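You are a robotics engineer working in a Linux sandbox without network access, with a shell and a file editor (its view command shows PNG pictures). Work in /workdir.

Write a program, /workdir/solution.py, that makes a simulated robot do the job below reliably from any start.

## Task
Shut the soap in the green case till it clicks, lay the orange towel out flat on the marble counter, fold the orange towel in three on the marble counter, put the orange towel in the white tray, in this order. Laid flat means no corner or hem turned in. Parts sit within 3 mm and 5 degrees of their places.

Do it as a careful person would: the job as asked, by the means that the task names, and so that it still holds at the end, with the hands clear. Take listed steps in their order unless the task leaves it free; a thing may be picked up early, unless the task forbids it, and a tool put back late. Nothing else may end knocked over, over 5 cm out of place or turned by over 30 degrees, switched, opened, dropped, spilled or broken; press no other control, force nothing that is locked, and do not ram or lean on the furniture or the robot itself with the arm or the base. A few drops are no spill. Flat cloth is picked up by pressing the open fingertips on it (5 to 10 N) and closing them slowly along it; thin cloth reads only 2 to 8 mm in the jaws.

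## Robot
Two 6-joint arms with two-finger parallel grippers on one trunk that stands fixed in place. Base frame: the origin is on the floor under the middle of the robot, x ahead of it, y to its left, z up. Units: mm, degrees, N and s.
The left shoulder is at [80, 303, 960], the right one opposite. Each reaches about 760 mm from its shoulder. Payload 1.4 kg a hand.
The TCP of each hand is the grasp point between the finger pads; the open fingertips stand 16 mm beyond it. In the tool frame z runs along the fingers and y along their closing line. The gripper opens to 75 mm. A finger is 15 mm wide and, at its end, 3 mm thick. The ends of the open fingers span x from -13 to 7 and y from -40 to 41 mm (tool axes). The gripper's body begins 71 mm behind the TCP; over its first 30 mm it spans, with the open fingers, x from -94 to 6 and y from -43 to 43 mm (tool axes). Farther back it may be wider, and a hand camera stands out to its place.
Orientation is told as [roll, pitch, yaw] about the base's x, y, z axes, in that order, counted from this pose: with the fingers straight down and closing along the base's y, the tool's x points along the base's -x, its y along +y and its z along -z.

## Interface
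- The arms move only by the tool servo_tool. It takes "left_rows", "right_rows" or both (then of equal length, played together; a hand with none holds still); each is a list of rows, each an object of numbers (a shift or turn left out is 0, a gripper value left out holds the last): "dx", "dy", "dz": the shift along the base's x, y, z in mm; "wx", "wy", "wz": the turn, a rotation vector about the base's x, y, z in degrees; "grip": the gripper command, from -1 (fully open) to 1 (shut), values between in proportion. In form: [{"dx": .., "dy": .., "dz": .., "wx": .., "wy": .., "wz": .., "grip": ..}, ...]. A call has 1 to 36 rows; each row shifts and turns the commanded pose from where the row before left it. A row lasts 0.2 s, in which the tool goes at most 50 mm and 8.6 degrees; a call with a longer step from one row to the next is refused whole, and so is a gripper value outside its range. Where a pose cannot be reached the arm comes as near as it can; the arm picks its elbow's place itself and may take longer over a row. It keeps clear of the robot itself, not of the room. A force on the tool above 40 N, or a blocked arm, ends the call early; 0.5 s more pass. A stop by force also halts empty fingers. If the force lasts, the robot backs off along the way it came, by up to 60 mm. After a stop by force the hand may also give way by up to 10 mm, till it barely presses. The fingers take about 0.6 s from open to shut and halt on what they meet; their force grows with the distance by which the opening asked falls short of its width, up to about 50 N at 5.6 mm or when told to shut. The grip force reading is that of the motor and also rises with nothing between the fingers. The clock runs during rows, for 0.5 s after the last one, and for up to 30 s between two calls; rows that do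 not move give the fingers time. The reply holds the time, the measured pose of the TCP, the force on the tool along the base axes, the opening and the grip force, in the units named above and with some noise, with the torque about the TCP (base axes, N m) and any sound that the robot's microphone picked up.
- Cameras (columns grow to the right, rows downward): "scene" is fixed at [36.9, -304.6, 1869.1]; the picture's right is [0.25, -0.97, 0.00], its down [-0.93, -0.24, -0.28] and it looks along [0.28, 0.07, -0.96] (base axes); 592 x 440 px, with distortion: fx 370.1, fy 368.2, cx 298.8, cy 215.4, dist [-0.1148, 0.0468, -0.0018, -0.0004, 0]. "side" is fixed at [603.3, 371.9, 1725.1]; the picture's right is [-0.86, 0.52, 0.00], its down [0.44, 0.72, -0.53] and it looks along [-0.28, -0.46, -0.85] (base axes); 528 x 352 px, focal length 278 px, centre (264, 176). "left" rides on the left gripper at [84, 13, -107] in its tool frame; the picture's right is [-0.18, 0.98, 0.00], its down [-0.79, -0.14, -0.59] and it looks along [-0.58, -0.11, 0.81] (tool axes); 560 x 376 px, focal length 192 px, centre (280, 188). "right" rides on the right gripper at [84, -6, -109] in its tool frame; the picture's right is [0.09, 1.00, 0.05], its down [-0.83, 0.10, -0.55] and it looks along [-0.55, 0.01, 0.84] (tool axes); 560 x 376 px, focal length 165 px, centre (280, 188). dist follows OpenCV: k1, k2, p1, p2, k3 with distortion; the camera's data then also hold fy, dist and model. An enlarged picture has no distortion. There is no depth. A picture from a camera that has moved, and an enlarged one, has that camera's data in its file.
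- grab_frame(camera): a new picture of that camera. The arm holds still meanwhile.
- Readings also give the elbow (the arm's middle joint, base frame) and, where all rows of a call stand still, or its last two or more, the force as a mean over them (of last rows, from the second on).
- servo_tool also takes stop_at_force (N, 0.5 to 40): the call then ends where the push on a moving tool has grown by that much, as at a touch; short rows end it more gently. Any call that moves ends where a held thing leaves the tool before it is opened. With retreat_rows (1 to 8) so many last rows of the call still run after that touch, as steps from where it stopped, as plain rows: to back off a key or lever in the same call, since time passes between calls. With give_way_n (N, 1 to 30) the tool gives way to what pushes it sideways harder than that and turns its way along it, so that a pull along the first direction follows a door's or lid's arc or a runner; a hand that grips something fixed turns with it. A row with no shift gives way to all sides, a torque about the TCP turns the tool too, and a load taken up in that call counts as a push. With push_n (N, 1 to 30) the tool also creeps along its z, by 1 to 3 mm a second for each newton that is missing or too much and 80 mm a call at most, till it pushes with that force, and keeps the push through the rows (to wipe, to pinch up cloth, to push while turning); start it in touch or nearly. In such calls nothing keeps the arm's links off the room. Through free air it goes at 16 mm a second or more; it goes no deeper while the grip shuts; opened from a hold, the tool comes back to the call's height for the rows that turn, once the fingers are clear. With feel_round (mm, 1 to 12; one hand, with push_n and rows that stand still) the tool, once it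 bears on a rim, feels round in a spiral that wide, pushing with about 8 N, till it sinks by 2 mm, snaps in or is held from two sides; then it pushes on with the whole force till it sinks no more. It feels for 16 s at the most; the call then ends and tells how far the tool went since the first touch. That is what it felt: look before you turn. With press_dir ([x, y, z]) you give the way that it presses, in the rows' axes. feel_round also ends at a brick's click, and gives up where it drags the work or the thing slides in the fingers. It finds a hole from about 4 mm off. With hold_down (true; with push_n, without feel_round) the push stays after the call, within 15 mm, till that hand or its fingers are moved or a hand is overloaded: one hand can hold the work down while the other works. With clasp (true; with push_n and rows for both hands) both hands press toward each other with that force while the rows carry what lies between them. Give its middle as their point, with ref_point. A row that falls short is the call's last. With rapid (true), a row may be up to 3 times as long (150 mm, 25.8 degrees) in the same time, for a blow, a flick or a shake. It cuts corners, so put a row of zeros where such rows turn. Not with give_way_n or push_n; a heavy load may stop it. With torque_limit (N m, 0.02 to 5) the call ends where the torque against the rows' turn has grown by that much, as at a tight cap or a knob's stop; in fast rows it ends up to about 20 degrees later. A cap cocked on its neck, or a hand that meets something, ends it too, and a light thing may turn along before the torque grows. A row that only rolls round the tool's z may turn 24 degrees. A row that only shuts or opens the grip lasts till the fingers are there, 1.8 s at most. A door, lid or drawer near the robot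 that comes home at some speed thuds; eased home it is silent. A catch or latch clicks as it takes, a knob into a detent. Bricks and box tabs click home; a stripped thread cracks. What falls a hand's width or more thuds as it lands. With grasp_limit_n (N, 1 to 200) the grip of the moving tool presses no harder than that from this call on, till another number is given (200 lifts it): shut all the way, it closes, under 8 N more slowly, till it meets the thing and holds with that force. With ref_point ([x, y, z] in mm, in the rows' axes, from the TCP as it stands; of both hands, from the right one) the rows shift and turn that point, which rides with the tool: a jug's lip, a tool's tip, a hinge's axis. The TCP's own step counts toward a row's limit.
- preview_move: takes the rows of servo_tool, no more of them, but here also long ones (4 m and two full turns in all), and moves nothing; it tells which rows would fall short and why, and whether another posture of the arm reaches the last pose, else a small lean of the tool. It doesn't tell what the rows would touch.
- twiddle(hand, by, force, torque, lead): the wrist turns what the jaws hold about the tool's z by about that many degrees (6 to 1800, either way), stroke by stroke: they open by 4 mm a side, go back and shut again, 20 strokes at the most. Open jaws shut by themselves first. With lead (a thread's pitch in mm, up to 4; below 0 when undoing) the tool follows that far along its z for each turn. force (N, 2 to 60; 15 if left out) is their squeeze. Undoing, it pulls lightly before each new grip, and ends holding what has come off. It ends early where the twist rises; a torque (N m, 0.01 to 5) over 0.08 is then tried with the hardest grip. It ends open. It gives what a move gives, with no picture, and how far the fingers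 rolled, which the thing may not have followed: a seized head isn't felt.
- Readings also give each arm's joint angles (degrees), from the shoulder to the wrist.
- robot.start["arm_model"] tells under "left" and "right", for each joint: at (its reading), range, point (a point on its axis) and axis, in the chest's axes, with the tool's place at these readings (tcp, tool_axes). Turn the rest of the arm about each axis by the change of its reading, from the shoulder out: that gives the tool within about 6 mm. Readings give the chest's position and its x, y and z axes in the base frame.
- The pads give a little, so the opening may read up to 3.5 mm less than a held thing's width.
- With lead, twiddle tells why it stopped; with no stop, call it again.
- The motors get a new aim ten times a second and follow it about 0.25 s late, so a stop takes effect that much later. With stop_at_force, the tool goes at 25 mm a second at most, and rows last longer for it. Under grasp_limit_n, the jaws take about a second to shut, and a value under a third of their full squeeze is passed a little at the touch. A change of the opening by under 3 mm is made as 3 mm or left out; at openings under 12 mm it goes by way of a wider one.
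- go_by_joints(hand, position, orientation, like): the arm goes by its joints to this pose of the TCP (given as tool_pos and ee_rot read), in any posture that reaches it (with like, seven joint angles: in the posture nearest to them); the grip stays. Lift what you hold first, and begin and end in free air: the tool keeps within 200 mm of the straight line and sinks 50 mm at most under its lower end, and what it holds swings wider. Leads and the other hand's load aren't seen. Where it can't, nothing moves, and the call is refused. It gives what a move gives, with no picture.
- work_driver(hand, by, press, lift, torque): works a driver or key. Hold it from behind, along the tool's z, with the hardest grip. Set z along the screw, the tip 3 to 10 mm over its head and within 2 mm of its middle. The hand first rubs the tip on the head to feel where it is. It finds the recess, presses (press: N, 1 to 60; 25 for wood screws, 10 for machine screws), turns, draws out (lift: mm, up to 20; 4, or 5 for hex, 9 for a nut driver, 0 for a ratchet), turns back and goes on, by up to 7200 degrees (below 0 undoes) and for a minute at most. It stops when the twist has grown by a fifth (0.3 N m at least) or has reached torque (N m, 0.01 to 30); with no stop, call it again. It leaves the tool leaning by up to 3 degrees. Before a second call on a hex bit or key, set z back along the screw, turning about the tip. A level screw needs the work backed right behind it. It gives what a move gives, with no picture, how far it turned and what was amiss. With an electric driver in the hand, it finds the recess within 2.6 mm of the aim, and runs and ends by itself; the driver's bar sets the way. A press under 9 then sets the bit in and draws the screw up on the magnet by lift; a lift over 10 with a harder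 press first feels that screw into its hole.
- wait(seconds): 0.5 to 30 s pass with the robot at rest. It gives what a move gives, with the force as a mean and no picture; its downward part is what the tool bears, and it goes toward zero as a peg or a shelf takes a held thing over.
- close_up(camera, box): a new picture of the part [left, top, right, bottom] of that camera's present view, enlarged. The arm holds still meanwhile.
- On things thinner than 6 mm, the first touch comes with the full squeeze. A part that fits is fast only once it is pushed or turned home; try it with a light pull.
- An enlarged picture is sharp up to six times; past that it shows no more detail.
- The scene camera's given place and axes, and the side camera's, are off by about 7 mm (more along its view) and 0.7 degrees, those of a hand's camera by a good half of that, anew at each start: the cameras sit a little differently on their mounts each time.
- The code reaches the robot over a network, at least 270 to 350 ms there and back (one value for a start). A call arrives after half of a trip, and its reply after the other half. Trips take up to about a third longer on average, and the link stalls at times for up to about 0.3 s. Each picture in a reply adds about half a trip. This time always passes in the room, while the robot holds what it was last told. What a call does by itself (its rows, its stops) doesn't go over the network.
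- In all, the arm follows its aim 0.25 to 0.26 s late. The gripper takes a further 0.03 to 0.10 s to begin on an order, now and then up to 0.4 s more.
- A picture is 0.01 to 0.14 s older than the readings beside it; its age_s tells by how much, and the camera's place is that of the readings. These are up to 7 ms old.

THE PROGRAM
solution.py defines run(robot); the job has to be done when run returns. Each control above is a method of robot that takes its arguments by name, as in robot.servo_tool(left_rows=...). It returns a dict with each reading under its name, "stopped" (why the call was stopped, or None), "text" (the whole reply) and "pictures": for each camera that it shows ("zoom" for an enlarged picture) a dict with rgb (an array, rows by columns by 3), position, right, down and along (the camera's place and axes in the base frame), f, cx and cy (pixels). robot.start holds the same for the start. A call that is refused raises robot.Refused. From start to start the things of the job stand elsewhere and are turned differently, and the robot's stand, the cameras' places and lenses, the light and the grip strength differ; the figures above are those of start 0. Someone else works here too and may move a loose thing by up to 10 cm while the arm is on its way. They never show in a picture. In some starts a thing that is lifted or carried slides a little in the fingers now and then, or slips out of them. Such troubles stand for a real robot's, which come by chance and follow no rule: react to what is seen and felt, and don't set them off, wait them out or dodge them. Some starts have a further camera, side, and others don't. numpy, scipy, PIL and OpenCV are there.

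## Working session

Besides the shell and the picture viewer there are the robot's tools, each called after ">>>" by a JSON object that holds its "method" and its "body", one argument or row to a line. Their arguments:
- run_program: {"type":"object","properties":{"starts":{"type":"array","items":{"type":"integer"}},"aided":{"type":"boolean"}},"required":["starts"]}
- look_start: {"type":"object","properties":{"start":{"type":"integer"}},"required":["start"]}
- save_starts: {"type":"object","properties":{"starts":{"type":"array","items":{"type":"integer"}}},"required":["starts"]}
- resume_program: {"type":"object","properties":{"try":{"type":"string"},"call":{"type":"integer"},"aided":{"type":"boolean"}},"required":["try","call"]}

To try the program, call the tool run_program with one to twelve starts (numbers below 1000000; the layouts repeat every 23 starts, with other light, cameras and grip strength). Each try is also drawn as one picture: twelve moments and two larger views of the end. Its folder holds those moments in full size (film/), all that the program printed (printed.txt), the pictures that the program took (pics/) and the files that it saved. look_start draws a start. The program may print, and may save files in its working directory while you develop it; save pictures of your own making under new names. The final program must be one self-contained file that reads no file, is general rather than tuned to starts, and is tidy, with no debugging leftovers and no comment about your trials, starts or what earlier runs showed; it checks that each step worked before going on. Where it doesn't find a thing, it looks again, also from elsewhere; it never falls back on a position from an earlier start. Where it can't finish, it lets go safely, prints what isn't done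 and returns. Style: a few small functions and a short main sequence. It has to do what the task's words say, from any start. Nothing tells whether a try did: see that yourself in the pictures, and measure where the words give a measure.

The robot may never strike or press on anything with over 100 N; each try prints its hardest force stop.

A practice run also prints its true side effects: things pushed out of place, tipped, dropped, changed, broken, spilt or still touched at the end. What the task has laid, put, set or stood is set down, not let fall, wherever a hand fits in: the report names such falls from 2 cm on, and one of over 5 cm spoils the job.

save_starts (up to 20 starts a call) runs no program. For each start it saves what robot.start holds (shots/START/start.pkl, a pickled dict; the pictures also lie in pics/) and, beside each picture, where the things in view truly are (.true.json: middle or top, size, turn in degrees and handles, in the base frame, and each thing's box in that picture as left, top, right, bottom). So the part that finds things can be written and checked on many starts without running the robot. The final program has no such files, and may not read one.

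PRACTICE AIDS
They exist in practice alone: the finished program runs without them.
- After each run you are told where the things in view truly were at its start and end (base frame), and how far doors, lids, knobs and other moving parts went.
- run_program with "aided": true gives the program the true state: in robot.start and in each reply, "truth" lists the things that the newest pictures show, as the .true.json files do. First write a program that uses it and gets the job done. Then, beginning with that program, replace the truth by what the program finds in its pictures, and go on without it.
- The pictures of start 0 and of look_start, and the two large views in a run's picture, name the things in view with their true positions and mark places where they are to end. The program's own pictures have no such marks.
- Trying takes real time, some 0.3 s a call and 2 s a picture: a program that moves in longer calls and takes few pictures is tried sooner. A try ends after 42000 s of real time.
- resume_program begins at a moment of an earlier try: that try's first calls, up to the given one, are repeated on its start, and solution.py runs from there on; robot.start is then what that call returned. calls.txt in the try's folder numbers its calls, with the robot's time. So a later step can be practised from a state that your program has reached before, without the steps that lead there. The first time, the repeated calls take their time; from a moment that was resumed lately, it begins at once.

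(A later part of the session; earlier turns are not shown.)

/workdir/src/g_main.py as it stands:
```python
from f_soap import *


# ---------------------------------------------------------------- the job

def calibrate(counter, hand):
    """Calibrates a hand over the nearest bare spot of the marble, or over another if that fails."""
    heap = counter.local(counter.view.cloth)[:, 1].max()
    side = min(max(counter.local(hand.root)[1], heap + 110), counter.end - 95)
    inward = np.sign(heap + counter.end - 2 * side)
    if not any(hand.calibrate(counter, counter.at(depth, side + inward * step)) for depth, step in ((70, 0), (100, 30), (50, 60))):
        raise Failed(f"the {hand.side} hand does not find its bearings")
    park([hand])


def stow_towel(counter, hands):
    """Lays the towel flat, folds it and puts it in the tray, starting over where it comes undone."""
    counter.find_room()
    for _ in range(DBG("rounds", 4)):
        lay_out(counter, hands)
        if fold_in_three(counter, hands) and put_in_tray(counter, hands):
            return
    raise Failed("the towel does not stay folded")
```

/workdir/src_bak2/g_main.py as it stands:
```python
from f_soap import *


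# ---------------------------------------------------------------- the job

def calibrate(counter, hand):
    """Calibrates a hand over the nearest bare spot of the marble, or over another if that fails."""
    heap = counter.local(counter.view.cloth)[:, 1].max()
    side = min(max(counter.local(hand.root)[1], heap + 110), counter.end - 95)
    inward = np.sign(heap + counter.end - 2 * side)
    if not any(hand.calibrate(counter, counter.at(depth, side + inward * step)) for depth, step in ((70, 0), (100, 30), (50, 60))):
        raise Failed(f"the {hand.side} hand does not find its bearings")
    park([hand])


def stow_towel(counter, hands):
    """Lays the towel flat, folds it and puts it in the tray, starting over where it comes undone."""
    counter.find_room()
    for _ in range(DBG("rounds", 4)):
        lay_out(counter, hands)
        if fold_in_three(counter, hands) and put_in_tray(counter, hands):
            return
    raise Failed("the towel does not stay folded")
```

```bash
cd /workdir; ls; wc -l src/*.py; ls runs/054*; cat dev/harness.py
```

```text
dev
pics
runs
shots
solution.py
src
src_bak1
src_bak2
start0
v
  212 src/a_arm.py
  212 src/b_see.py
  216 src/c_counter.py
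  347 src/d_towel.py
  130 src/e_fold.py
  436 src/f_soap.py
   23 src/g_main.py
 1576 total
runs/054_start10:
cal.pkl
calls.txt
d01.png
d02.png
d03.png
d04.png
d05.png
d06.png
d07.png
d08.png
d09.png
d10.png
d11.png
d12.png
d13.png
d14.png
d15.png
d16.png
d17.png
d18.png
d19.png
d20.png
d21.png
d22.png
d23.png
d24.png
film
film.png
log.txt
look03.pkl
look04.pkl
look05.pkl
look06.pkl
look07.pkl
look08.pkl
parts01.pkl
parts02.pkl
pics
printed.txt
ref02.pkl
ref03.pkl
ref04.pkl
ref05.pkl
ref06.pkl
ref07.pkl
ref08.pkl
ref09.pkl
ref10.pkl
ref11.pkl
ref13.pkl
ref14.pkl
ref15.pkl
ref16.pkl
ref17.pkl
ref18.pkl
sight.txt
solution.py

runs/054_start14:
cal.pkl
calls.txt
d01.png
d02.png
d03.png
d04.png
d05.png
d06.png
d07.png
d08.png
d09.png
d10.png
d11.png
d12.png
d13.png
d14.png
d15.png
d16.png
d17.png
d18.png
d19.png
d20.png
d21.png
d22.png
d23.png
d24.png
d25.png
d26.png
d27.png
d28.png
d29.png
d30.png
d31.png
d32.png
d33.png
film
film.png
log.txt
look03.pkl
look04.pkl
look05.pkl
look06.pkl
look07.pkl
look08.pkl
look09.pkl
look10.pkl
look11.pkl
look12.pkl
look13.pkl
look14.pkl
look15.pkl
look16.pkl
look17.pkl
parts01.pkl
parts02.pkl
pics
printed.txt
ref02.pkl
ref03.pkl
ref04.pkl
ref05.pkl
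ref06.pkl
ref07.pkl
ref08.pkl
ref09.pkl
ref10.pkl
ref11.pkl
ref13.pkl
ref14.pkl
ref15.pkl
ref16.pkl
ref17.pkl
ref18.pkl
sight.txt
solution.py

runs/054_start15:
cal.pkl
calls.txt
d01.png
d02.png
d03.png
d04.png
d05.png
d06.png
d07.png
d08.png
d09.png
d10.png
d11.png
d12.png
d13.png
d14.png
d15.png
d16.png
d17.png
d18.png
d19.png
d20.png
d21.png
d22.png
d23.png
d24.png
d25.png
d26.png
d27.png
d28.png
d29.png
d30.png
d31.png
d32.png
d33.png
d34.png
d35.png
d36.png
d37.png
d38.png
d39.png
d40.png
d41.png
d42.png
d43.png
d44.png
d45.png
d46.png
d47.png
d48.png
d49.png
d50.png
d51.png
d52.png
d53.png
d54.png
d55.png
d56.png
d57.png
d58.png
d59.png
d60.png
d61.png
d62.png
d63.png
d64.png
d65.png
d66.png
d67.png
d68.png
d69.png
d70.png
d71.png
d72.png
d73.png
d74.png
d75.png
d76.png
d77.png
d78.png
d79.png
d80.png
d81.png
d82.png
d83.png
d84.png
d85.png
d86.png
d87.png
d88.png
d89.png
film
film.png
log.txt
look12.pkl
look13.pkl
look14.pkl
look15.pkl
look16.pkl
look17.pkl
look18.pkl
look19.pkl
look20.pkl
look21.pkl
look22.pkl
look23.pkl
look24.pkl
parts01.pkl
parts02.pkl
parts03.pkl
parts04.pkl
parts05.pkl
parts06.pkl
parts07.pkl
parts08.pkl
parts09.pkl
parts10.pkl
parts11.pkl
pics
printed.txt
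ref02.pkl
ref04.pkl
ref06.pkl
ref07.pkl
ref08.pkl
ref09.pkl
ref10.pkl
ref11.pkl
ref12.pkl
ref13.pkl
ref14.pkl
ref15.pkl
ref16.pkl
ref17.pkl
ref18.pkl
ref19.pkl
ref20.pkl
ref21.pkl
ref23.pkl
ref24.pkl
ref25.pkl
ref26.pkl
ref28.pkl
ref29.pkl
ref30.pkl
ref31.pkl
ref33.pkl
ref34.pkl
ref35.pkl
ref37.pkl
ref38.pkl
ref39.pkl
ref40.pkl
ref42.pkl
ref43.pkl
ref44.pkl
ref45.pkl
ref46.pkl
ref47.pkl
ref48.pkl
ref49.pkl
ref51.pkl
ref52.pkl
ref54.pkl
ref55.pkl
ref56.pkl
ref57.pkl
ref58.pkl
ref59.pkl
ref60.pkl
ref61.pkl
ref62.pkl
ref63.pkl
ref64.pkl
ref65.pkl
ref66.pkl
ref67.pkl
ref69.pkl
ref70.pkl
ref71.pkl
ref72.pkl
ref73.pkl
ref74.pkl
ref75.pkl
ref76.pkl
sight.txt
solution.py

runs/054_start18:
cal.pkl
calls.txt
d01.png
d02.png
d03.png
d04.png
d05.png
d06.png
d07.png
d08.png
d09.png
d10.png
d11.png
d12.png
d13.png
d14.png
d15.png
d16.png
d17.png
d18.png
d19.png
d20.png
d21.png
d22.png
d23.png
d24.png
d25.png
d26.png
d27.png
d28.png
d29.png
d30.png
d31.png
d32.png
d33.png
d34.png
d35.png
d36.png
d37.png
d38.png
d39.png
d40.png
d41.png
d42.png
d43.png
d44.png
d45.png
d46.png
d47.png
d48.png
d49.png
d50.png
d51.png
d52.png
d53.png
d54.png
d55.png
d56.png
d57.png
d58.png
d59.png
d60.png
d61.png
d62.png
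d63.png
d64.png
d65.png
d66.png
d67.png
d68.png
d69.png
d70.png
d71.png
d72.png
d73.png
d74.png
d75.png
d76.png
d77.png
d78.png
d79.png
d80.png
d81.png
d82.png
d83.png
d84.png
d85.png
d86.png
d87.png
film
film.png
log.txt
look10.pkl
look11.pkl
look12.pkl
look13.pkl
look14.pkl
look15.pkl
look16.pkl
look17.pkl
look18.pkl
look19.pkl
look20.pkl
look21.pkl
look22.pkl
look23.pkl
look24.pkl
look25.pkl
parts01.pkl
parts02.pkl
parts03.pkl
parts04.pkl
parts05.pkl
parts06.pkl
parts07.pkl
parts08.pkl
parts09.pkl
pics
printed.txt
ref02.pkl
ref03.pkl
ref04.pkl
ref05.pkl
ref06.pkl
ref07.pkl
ref08.pkl
ref09.pkl
ref11.pkl
ref12.pkl
ref13.pkl
ref14.pkl
ref15.pkl
ref16.pkl
ref17.pkl
ref18.pkl
ref19.pkl
ref20.pkl
ref21.pkl
ref22.pkl
ref23.pkl
ref24.pkl
ref25.pkl
ref26.pkl
ref28.pkl
ref29.pkl
ref30.pkl
ref32.pkl
ref33.pkl
ref34.pkl
ref35.pkl
ref37.pkl
ref38.pkl
ref39.pkl
ref41.pkl
ref42.pkl
ref43.pkl
ref44.pkl
ref45.pkl
ref46.pkl
ref47.pkl
ref49.pkl
ref50.pkl
ref52.pkl
ref53.pkl
ref54.pkl
ref55.pkl
ref56.pkl
ref57.pkl
ref58.pkl
ref59.pkl
ref60.pkl
ref61.pkl
ref62.pkl
ref63.pkl
ref65.pkl
ref66.pkl
ref67.pkl
ref68.pkl
ref69.pkl
ref70.pkl
ref71.pkl
short.txt
sight.txt
solution.py

runs/054_start3:
cal.pkl
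calls.txt
d01.png
d02.png
d03.png
d04.png
d05.png
d06.png
d07.png
d08.png
d09.png
d10.png
d11.png
d12.png
d13.png
d14.png
d15.png
d16.png
d17.png
d18.png
d19.png
d20.png
d21.png
d22.png
d23.png
d24.png
d25.png
d26.png
d27.png
d28.png
d29.png
d30.png
d31.png
d32.png
d33.png
d34.png
d35.png
d36.png
d37.png
d38.png
d39.png
d40.png
d41.png
d42.png
d43.png
d44.png
d45.png
d46.png
d47.png
film
film.png
log.txt
look03.pkl
look04.pkl
look05.pkl
look06.pkl
look07.pkl
look08.pkl
look09.pkl
look10.pkl
look11.pkl
look12.pkl
look13.pkl
look14.pkl
look15.pkl
look16.pkl
look17.pkl
look18.pkl
look19.pkl
look20.pkl
look21.pkl
look22.pkl
look23.pkl
look24.pkl
look25.pkl
look26.pkl
parts01.pkl
parts02.pkl
pics
printed.txt
ref02.pkl
ref03.pkl
ref04.pkl
ref05.pkl
ref06.pkl
ref07.pkl
ref08.pkl
ref09.pkl
ref10.pkl
ref11.pkl
ref12.pkl
ref13.pkl
ref14.pkl
ref15.pkl
ref17.pkl
ref18.pkl
ref19.pkl
ref20.pkl
ref21.pkl
ref22.pkl
ref23.pkl
short.txt
sight.txt
solution.py

runs/054_start45:
cal.pkl
calls.txt
d01.png
d02.png
d03.png
d04.png
d05.png
d06.png
d07.png
d08.png
d09.png
d10.png
d11.png
d12.png
d13.png
d14.png
d15.png
d16.png
d17.png
d18.png
d19.png
d20.png
d21.png
d22.png
d23.png
d24.png
d25.png
d26.png
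d27.png
d28.png
d29.png
d30.png
d31.png
d32.png
d33.png
d34.png
d35.png
d36.png
d37.png
d38.png
d39.png
d40.png
d41.png
d42.png
d43.png
d44.png
d45.png
d46.png
d47.png
d48.png
d49.png
d50.png
d51.png
d52.png
d53.png
film
film.png
log.txt
look09.pkl
look10.pkl
look11.pkl
look12.pkl
look13.pkl
look14.pkl
look15.pkl
look16.pkl
look17.pkl
look18.pkl
look19.pkl
look20.pkl
look21.pkl
parts01.pkl
parts02.pkl
parts03.pkl
parts04.pkl
parts05.pkl
parts06.pkl
parts07.pkl
parts08.pkl
pics
printed.txt
ref02.pkl
ref04.pkl
ref06.pkl
ref07.pkl
ref09.pkl
ref10.pkl
ref11.pkl
ref12.pkl
ref13.pkl
ref14.pkl
ref15.pkl
ref16.pkl
ref17.pkl
ref18.pkl
ref20.pkl
ref21.pkl
ref22.pkl
ref23.pkl
ref25.pkl
ref26.pkl
ref27.pkl
ref29.pkl
ref30.pkl
ref31.pkl
ref32.pkl
ref34.pkl
ref35.pkl
ref36.pkl
ref37.pkl
ref38.pkl
ref39.pkl
ref40.pkl
sight.txt
solution.py
import sys; sys.path[:0]=['/workdir/dev','/workdir/src']
from g_main import *
from hooks import wrap,S
import pickle,dbg
def setup(robot):
    H=Hand(robot,'left'),Hand(robot,'right');together(H,[[grip_row(75)]]*2)
    if robot.start['time_s']>5:
        d,hs=pickle.load(open('/workdir/dev/cal%d.pkl'%dbg.startno(),'rb'));C=Counter.__new__(Counter);C.__dict__.update(d,robot=robot,hands=H)
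        for h,x in zip(H,hs): h.error,h.doubt,h.mount=x;h.resync()
        C.look();S['C']=C
        return C,H
    C=S['C']=Counter(robot,H)
    for h in H: calibrate(C,h)
    pickle.dump(({k:v for k,v in C.__dict__.items() if k not in('robot','hands','view')},[(h.error,h.doubt,h.mount) for h in H]),open('cal.pkl','wb'))
    print('room',C.end.round(),C.middle.round(),C.far.round(),'robot',C.local(np.zeros(3)))
    return C,H
@wrap
def run(robot):
    C,H=setup(robot)
    try: shut_soap(C,H);S['say']='click %ds'%max(h.reply['time_s'] for h in H)
    except Failed as e: S['say']=str(e)
    stow_towel(C,H);S['say']+=' done %ds'%max(h.reply['time_s'] for h in H)
```

```bash
cd /workdir; cat src/a_arm.py src/b_see.py
```

```text
from collections import namedtuple
from itertools import product

import cv2
import numpy as np
from scipy import ndimage, optimize
from scipy.spatial.transform import Rotation
from hooks import DBG

UP = np.array([0.0, 0.0, 1.0])
DOWN = np.diag([-1.0, 1.0, -1.0])            # tool axes with the fingers straight down
TIP = 16.0                                   # the fingertips stand this far beyond the TCP
UPPER_ARM, FOREARM, WRIST, ELBOW_KINK = 264.0, 252.2, 74.0, 13.76
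WRIST_TO_TIP = np.array([44.0, 0.0, 166.3 + TIP])
LOW = np.array([-140.0, -80.0, 30.0, -84.0, -84.0, -114.0])     # usable joint ranges
HIGH = np.array([140.0, 112.0, 165.0, 85.0, 84.0, 114.0])
FRICTION = np.array([0.41, 0.8, 0.6, 0.55, 0.5, 0.38])          # how far each joint trails its command
BACKLASH = np.array([0.13, 0, 0, 0, 0, 0])                      # the part of this that its reading does not show
STIFFNESS = np.array([24.0, 24.0, 24.0, 12.0, 12.0, 12.0])      # N mm per degree squared


class Failed(Exception):
    """A step could not be done."""


# ---------------------------------------------------------------- geometry and arms

def rot(vector):
    return Rotation.from_rotvec(vector, degrees=True).as_matrix()


def rotvec(matrix):
    return Rotation.from_matrix(matrix).as_rotvec(degrees=True)


def unit(vector):
    return np.asarray(vector, float) / max(np.linalg.norm(vector), 1e-9)


def heading(vector):
    return np.degrees(np.arctan2(vector[1], vector[0]))


def toward(degrees):
    return np.array([np.cos(np.radians(degrees)), np.sin(np.radians(degrees)), 0.0])


def wrapped(degrees, period=360):
    return (degrees + period / 2) % period - period / 2


def tool_axes(yaw, lean=0.0, lean_heading=None):
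    """Fingers down and turned by yaw, then leaning so that they point toward lean_heading (or yaw)."""
    return rot(toward((yaw if lean_heading is None else lean_heading) - 90) * lean) @ rot(UP * yaw) @ DOWN


def arm_joints(tip, axes):
    """Joint angles that put the fingertips at tip, counted from the arm's root."""
    wrist = tip - axes @ WRIST_TO_TIP
    local = rot(-UP * heading(wrist)) @ axes
    pitch, swing = np.arctan2(local[0, 2], -local[2, 2]), np.arcsin(np.clip(local[1, 2], -1, 1))
    out, up = np.hypot(*wrist[:2]) - 20 - WRIST * np.sin(pitch), wrist[2] + WRIST * np.cos(pitch)
    bend = np.arccos(np.clip((out**2 + up**2 - UPPER_ARM**2 - FOREARM**2) / (2 * UPPER_ARM * FOREARM), -1, 0.965))
    shoulder = np.arctan2(out, up) - np.arctan2(FOREARM * np.sin(bend), UPPER_ARM + FOREARM * np.cos(bend))
    shoulder, bend, pitch, swing = np.degrees([shoulder, bend, pitch, swing])
    roll = heading((rot([-swing, 0, 0]) @ rot([0, pitch, 0]) @ local @ DOWN)[:, 0])
    elbow = bend + ELBOW_KINK
    return np.array([heading(wrist), shoulder, elbow, 180 - pitch - shoulder - elbow, swing, roll])


def arm_pose(joints):
    """Place of the fingertips, counted from the arm's root, and the tool's axes."""
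    turn, shoulder, elbow, wrist, swing, roll = joints
    angles = np.radians([shoulder, shoulder + elbow - ELBOW_KINK, shoulder + elbow + wrist])
    links = np.array([UPPER_ARM, FOREARM, WRIST])
    axes = rot(UP * turn) @ rot([0, shoulder + elbow + wrist - 180, 0]) @ rot([swing, 0, 0]) @ rot(UP * roll) @ DOWN
    return toward(turn) * (20 + links @ np.sin(angles)) + UP * (links @ np.cos(angles)) + axes @ WRIST_TO_TIP, axes


def grip_row(width):
    return {"grip": float(np.clip(1 - width / 37.5, -1, 1))}


class Arm:
    """One arm. Its poses are those of the fingertips; its moves make up for the friction in its joints."""

    def __init__(self, robot, side):
        self.robot, self.side, self.reply, self.heard = robot, side, robot.start, ""
        self.root = np.array([60.0, 300.0 if side == "left" else -300.0, 960.0])
        self.error = np.zeros(9)                             # of the joint readings and of the root's place
        self.doubt = np.diag([1.0, 1, 1, 2, 2, 3, 12, 12, 12])**2
        self.lead = np.zeros(6)
        self.resync()

    def resync(self):
        """Takes the pose at which the arm has come to rest as its goal."""
        self.aim, self.goal, (self.bias, self.strain) = self.posture(), self.pose(), np.zeros((2, 6))
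        self.sent = arm_pose(self.aim + self.lead)

    def reading(self, reply=None):
        reply = reply or self.reply
        axes = Rotation.from_euler("xyz", reply[self.side + "_ee_rot"], degrees=True).as_matrix() @ DOWN
        return reply[self.side + "_tool_pos"] + TIP * axes[:, 2] - self.root, axes

    def posture(self):
        return arm_joints(*self.reading()) - BACKLASH * self.lead / FRICTION

    def pose(self):
        return self.forward(self.posture())

    def width(self):
        return self.reply[self.side + "_gripper_width"]

    def joints(self, tip, axes):
        return arm_joints(tip - self.root - self.error[6:], axes) - self.error[:6]

    def forward(self, joints):
        tip, axes = arm_pose(joints + self.error[:6])
        return tip + self.root + self.error[6:], axes

    def correct(self, tip, axes, noise):
        """Learns from the pose at which the tool is seen to be, by one step of a Kalman filter."""
        joints = self.posture()

        def miss(change):
            place, turn = self.forward(joints + change[:6])
            return np.r_[place + change[6:] - tip, rotvec(turn @ axes.T)]

        slope = np.array([miss(change) - miss(-change) for change in np.eye(9)]).T / 2
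        doubt = self.doubt + np.diag([0.1] * 6 + [2.0] * 3)**2
        gain = doubt @ slope.T @ np.linalg.inv(slope @ doubt @ slope.T + np.diag([noise] * 3 + [0.4 * noise] * 3)**2)
        self.error -= gain @ miss(np.zeros(9))
        self.doubt = doubt - gain @ slope @ doubt
        self.goal = self.forward(self.aim)

    def slack(self, tip, axes):
        """Degrees left to the nearest joint limit; negative out of reach."""
        joints = self.joints(tip, axes)
        return min((joints - LOW).min(), (HIGH - joints).min())

    def rows_to(self, joints):
        tip, axes = arm_pose(np.clip(joints + self.lead + self.bias + self.strain, LOW - 1, HIGH + 1))
        step = np.r_[tip - self.sent[0] - TIP * (axes - self.sent[1])[:, 2], rotvec(axes @ self.sent[1].T)]
        count = int(max(np.linalg.norm(step[:3]) / 49, np.linalg.norm(step[3:]) / 8.5)) + 1
        self.sent = tip, axes
        return [dict(zip(("dx", "dy", "dz", "wx", "wy", "wz"), map(float, step / count)))] * count

    def through(self, postures):
        """Rows that take the joints through these postures."""
        rows = []
        for joints in np.clip(postures, LOW, HIGH):
            self.lead = np.clip(self.lead + 8 * (joints - self.aim), -FRICTION, FRICTION)
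            self.aim = joints
            rows += self.rows_to(joints)
        self.goal = self.forward(self.aim)
        return rows

    def line(self, tip, axes=None, speed=200.0):
        """Rows for a straight move from the last goal."""
        shift, change = tip - self.goal[0], self.joints(tip, self.goal[1] if axes is None else axes) - self.aim
        count = int(max(np.linalg.norm(shift) / (0.2 * speed), np.abs(change).max() / 7)) + 1
        return self.through([self.joints(self.goal[0] + shift * s, self.forward(self.aim + change * s)[1])
                             for s in np.arange(1, count + 1) / count])

    def bear_down(self, force):
        """Rows that make the fingertips press straight down with this force from now on."""
        levers = np.array([self.forward(self.aim + step)[0][2] for step in np.eye(6)]) - self.goal[0][2]
        self.strain = -force * levers / STIFFNESS
        return self.rows_to(self.aim)

    def swing_to(self, joints):
        """Rows for a move by the joints, for long ways through free air."""
        count = int(np.max(np.abs(joints - self.aim) / [6, 6, 6, 7, 7, 7.5])) + 1
        return self.through(np.linspace(self.aim, joints, count + 1)[1:])

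    def play(self, rows, **options):
        return together([self], [rows], **options)

    def move(self, tip, axes=None, speed=200.0):
        return self.play(self.line(tip, axes, speed))

    def settle(self, within, tries=6):
        """Nudges the joints until the tool reads as being at its goal; tells whether nothing has stopped it."""
        for _ in range(tries):
            if np.linalg.norm(self.pose()[0] - self.goal[0]) < within:
                break
            error = self.aim - self.posture()
            lagging = error * self.lead > 0
            self.bias = np.clip(self.bias + np.where(lagging, 0.8, 0.3) * error, -1.5, 1.5)
            self.lead = np.where(np.abs(error) > 0.1, np.sign(error) * FRICTION * np.where(lagging, 1, .8), self.lead)
            if not self.play(self.rows_to(self.aim) + [{}]):
                return False
        return True


def together(arms, row_lists, **options):
    """Runs rows on these arms at once; tells whether they ran to their end."""
    count = max(map(len, row_lists))
    for first in range(0, count, 36):
        rows = {arm.side + "_rows": (rows + [{}] * count)[first:min(first + 36, count)]
                for arm, rows in zip(arms, row_lists)}
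        reply = arms[0].robot.servo_tool(**rows, **options)
        for arm in arms:
            arm.reply, arm.heard = reply, arm.heard + (reply.get("heard") or "")
        if "out of reach" in reply["text"]:
            DBG("stopped", reply, rows)
        if reply["stopped"] or "out of reach" in reply["text"] and "short by 0.0 mm" not in reply["text"]:
            DBG("stopped", reply)
            for arm in arms:
                arm.resync()
            return False
    return True
from a_arm import *


# ---------------------------------------------------------------- pictures

def project(camera, points):
    """Pixel coordinates of points in the base frame."""
    local = (np.asarray(points, float) - camera["position"]) @ camera_axes(camera)
    x, y = (local[..., i] / np.maximum(local[..., 2], 1.0) for i in (0, 1))
    if "dist" in camera:
        k1, k2, p1, p2, k3 = camera["dist"]
        r = np.minimum(x * x + y * y, 2.0)
        gain = 1 + k1 * r + k2 * r**2 + k3 * r**3
        x, y = x * gain + 2 * p1 * x * y + p2 * (r + 2 * x * x), y * gain + p1 * (r + 2 * y * y) + 2 * p2 * x * y
    return np.stack([camera["f"] * x + camera["cx"], camera.get("fy", camera["f"]) * y + camera["cy"]], -1) - 0.5


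def camera_axes(camera):
    return np.column_stack([camera["right"], camera["down"], camera["along"]])


def sample(image, pixels):
    pixels = np.asarray(pixels, np.float32)
    return cv2.remap(image, pixels[..., 0], pixels[..., 1], cv2.INTER_LINEAR, borderMode=cv2.BORDER_REPLICATE)


def in_picture(camera, pixels, margin=0):
    return np.all((pixels >= margin) & (pixels <= np.array(camera["rgb"].shape[1::-1]) - 1 - margin), -1)


class TopView:
    """Pictures laid onto a level plane round a point; columns run along x, rows along y."""

    def __init__(self, middle, half, step):
        self.origin, self.step = np.asarray(middle, float) - np.r_[np.broadcast_to(half, 2), 0], step
        columns, rows = (2 * np.broadcast_to(half, 2) / step).astype(int)
        self.points = self.place(np.stack(np.meshgrid(np.arange(columns), np.arange(rows)), -1))
        self.rgb = np.zeros((rows, columns, 3), np.float32)
        self.seen = np.zeros((rows, columns), bool)

    def add(self, camera):
        pixels = project(camera, self.points)
        new = in_picture(camera, pixels, 1) & ~self.seen
        self.rgb[new] = sample(camera["rgb"], pixels)[new]
        self.seen, self.eye = self.seen | new, camera["position"]
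        return self

    def place(self, pixels):
        pixels = np.asarray(pixels, float)
        return self.origin + self.step * np.concatenate([pixels, 0 * pixels[..., :1]], -1)

    def lowered(self, place, level):
        """Where a point at this level lies that shows at this place in the view."""
        ray = np.r_[place[:2], self.origin[2]] - self.eye
        return self.eye + ray * (level - self.eye[2]) / ray[2]

    def pixel(self, points):
        return (np.asarray(points)[..., :2] - self.origin[:2]) / self.step


def survey(robot, middle, half, step=1.0):
    """A sharp top view, pieced together from close-ups of the scene camera."""
    view, scene = TopView(middle, half, step), robot.start["pictures"]["scene"]
    size = np.array(scene["rgb"].shape[1::-1], float)
    tile = 0.9 * size * min(1.0, step * scene["f"] / np.linalg.norm(scene["position"] - middle))
    pixels = project(scene, view.points[::8, ::8]).reshape(-1, 2)
    pixels = pixels[in_picture(scene, pixels)]
    if len(pixels) == 0:
        return view
    low, high = np.maximum(pixels.min(0) - 4, 0), np.minimum(pixels.max(0) + 4, size)
    tile = (high - low) / np.ceil((high - low) / tile - 0.15).clip(1)
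    for cell in np.unique((pixels - low) // tile, axis=0):
        box = np.r_[np.maximum(low + cell * tile - 3, 0), np.minimum(low + (cell + 1) * tile + 3, size)]
        view.add(robot.close_up(camera="scene", box=box.tolist())["pictures"]["zoom"])
    return view


def blur(image, sigma):
    return cv2.GaussianBlur(np.asarray(image, np.float32), (0, 0), sigma)


def grown(mask, radius):
    """The mask grown by so many pixels; shrunk if the radius is negative."""
    if radius < 0:
        return ~grown(~mask, -radius)
    return cv2.distanceTransform((~mask).astype(np.uint8), cv2.DIST_L2, 5) <= radius


def blobs(mask, least=1):
    """The connected parts of a mask with at least so many pixels, largest first."""
    _, labels, stats, _ = cv2.connectedComponentsWithStats(mask.astype(np.uint8))
    return [labels == i for i in 1 + np.argsort(-stats[1:, 4]) if stats[i, 4] >= least]


def outline(mask):
    contours, _ = cv2.findContours(mask.astype(np.uint8), cv2.RETR_EXTERNAL, cv2.CHAIN_APPROX_NONE)
    return max(contours, key=len)[:, 0].astype(np.float32)


def shades(rgb, where=None):
    """Brightness, redness (against green) and yellowness (green against blue), as logs relative to the marble."""
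    logs = np.log(blur(rgb, 0.7) + 6)
    values = np.stack([logs.max(-1), logs[..., 0] - logs[..., 1], logs[..., 1] - logs[..., 2]], -1)
    pale = values.reshape(-1, 3)[::7] if where is None else values[where][::7]
    pale = pale[(np.abs(pale[:, 1] - 0.05) < 0.3) & (pale[:, 1] + pale[:, 2] < 0.5)]
    if len(pale) > 20:
        values -= np.median(pale[pale[:, 0] > np.percentile(pale[:, 0], 95) - 0.45], 0)
    return np.moveaxis(values, -1, 0)


def veins(view):
    """The marble's pattern in a top view, and where bare marble shows."""
    bright, red, yellow = shades(view.rgb, view.seen)
    bare = grown(view.seen & (bright > -0.6) & (np.abs(red) < 0.13) & (np.abs(yellow) < 0.2), -3)
    weight, tint = bare.astype(np.float32), red + yellow - 0.5 * bright
    fine, coarse = (blur(tint * weight, s) / (blur(weight, s) + 1e-3) for s in (1.2, 5.0))
    return np.clip(fine - coarse, -0.05, 0.05) * weight, bare


def moved_camera(camera, position, axes):
    return dict(camera, position=position, right=axes[:, 0], down=axes[:, 1], along=axes[:, 2])


def match_veins(camera, chart, middle, search):
    """Pairs of places on the chart and pixels of the camera that show the same veins."""
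    view, half = TopView(middle, 220, chart.step).add(camera), 18
    pattern, bare = veins(view)
    cover = cv2.blur(bare.astype(np.float32), (2 * half, 2 * half))
    padded, places, pixels = np.pad(chart.pattern, search + half), [], []
    for row in range(half, len(pattern) - half, half):
        for column in range(half, len(pattern) - half, half):
            place = view.place([column, row])
            x, y = np.round(chart.pixel(place)).astype(int)
            if cover[row, column] < 0.65 or not (0 <= y < chart.seen.shape[0] and 0 <= x < chart.seen.shape[1]):
                continue
            scores = cv2.matchTemplate(padded[y:y + 2 * (search + half), x:x + 2 * (search + half)],
                                       pattern[row - half:row + half, column - half:column + half],
                                       cv2.TM_CCORR_NORMED)
            _, best, _, (u, v) = cv2.minMaxLoc(scores[1:-1, 1:-1])
            if best > 0.45:
                fine = [(c - a) / max(4 * b - 2 * a - 2 * c, 1e-3) for a, b, c in (scores[v + 1, u:u + 3], scores[v:v + 3, u + 1])]
                places.append(chart.place(np.array([x + u, y + v]) + 1 - search + np.clip(fine, -1, 1)))
                pixels.append(project(camera, place))
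    return np.array(places), np.array(pixels)


def locate_camera(camera, chart):
    """The hand camera with its place and axes as the marble's veins tell them, or None."""
    lens = np.array([[camera["f"], 0, camera["cx"] - 0.5], [0, camera["f"], camera["cy"] - 0.5], [0, 0, 1]])
    middle = np.r_[(camera["position"] + 100 * camera["along"])[:2], chart.origin[2]]
    for search, tolerance in ((55, 5.0), (6, 2.0)):
        places, pixels = match_veins(camera, chart, middle, search)
        if len(places) < 10:
            return None
        _, good = cv2.findHomography(places[:, :2], pixels, cv2.RANSAC, tolerance, maxIters=5000)
        if good is None or good.sum() < 10:
            return None
        axes = camera_axes(camera)
        turn, shift = cv2.solvePnPRefineLM(places[good[:, 0] > 0] - middle, pixels[good[:, 0] > 0], lens, None,
                                           cv2.Rodrigues(axes.T)[0], axes.T @ (middle - camera["position"])[:, None])
        axes = cv2.Rodrigues(turn)[0].T
        camera = moved_camera(camera, middle - axes @ shift[:, 0], axes)
        camera["matches"] = int(good.sum())
    return camera


def fingertips(camera, guesses):
    """Pixels of the two fingertips: the ends of the dark grey wedges that rise from the picture's foot."""
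    bright, red, yellow = shades(camera["rgb"])
    across = unit(guesses[1] - guesses[0])
    outward, found = np.array([across[1], -across[0]]), []
    for guess in guesses:
        near = np.linalg.norm(np.indices(bright.shape)[::-1] - guess[:, None, None], axis=0) < 0.11 * camera["f"]
        dark, pale = np.percentile(bright[near], [2, 65])
        wedges = blobs(near & (np.exp(bright) < 0.6 * np.exp(dark) + 0.4 * np.exp(pale)), 100)
        if pale - dark < 0.3 or not wedges:
            return None
        points = np.argwhere(wedges[0])[:, ::-1]
        height = points @ outward
        found.append(points[height > np.sort(height)[-5] - 0.006 * camera["f"]].mean(0))
    return np.array(found)


OPEN_TIPS = np.array([[4.0, -38.3, 0.0], [4.0, 38.3, 0.0]])


def mount_error(camera, place, axes):
    """How far the hand camera sits from its stated place, in tool axes, told by the open fingertips."""
    tips = place + OPEN_TIPS @ axes.T
    found = fingertips(camera, project(camera, tips))
    if found is None:
        return None
    fit = optimize.least_squares(lambda e: (project(camera, tips - axes @ e) - found).ravel(), np.zeros(3))
    return fit.x if np.linalg.norm(fit.x) < 30 and np.abs(fit.fun).max() < 5 else None


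def find_oblong(view, fill, size, yaws):
    """Score, middle and heading of the oblong of this size that has the sharpest rim and the most fill."""
    bright, red, yellow = shades(view.rgb, view.seen)
    reach, (long, short), options = int(0.6 * max(fill.shape)), (np.array(size[:2]) / 2 / view.step).astype(int), []
    grid = view.step * np.moveaxis(np.mgrid[-reach:reach, -reach:reach, :1][..., 0], 0, -1)
    for yaw in yaws:
        places = view.points.mean((0, 1)) + grid @ rot(-UP * yaw)
        pixels, rims = view.pixel(places), []
        tones = sample(np.dstack([bright, red + yellow]), pixels)
        for axis, half, length in ((0, long, short), (1, short, long)):
            steps = ndimage.uniform_filter1d(np.gradient(tones, axis=axis).clip(-0.03, 0.03), int(1.6 * length), 1 - axis)
            rims += [np.roll(blur(np.abs(steps).sum(-1), 1), shift, axis) for shift in (half, -half)]
        inside = cv2.blur(sample(np.float32(fill), pixels), (int(1.75 * short), int(1.85 * long)))
        scores = np.mean(np.sqrt(rims), 0)**2 * inside
        options.append((scores.max(), places.reshape(-1, 3)[scores.argmax()], yaw))
    return max(options, key=lambda option: option[0])
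```

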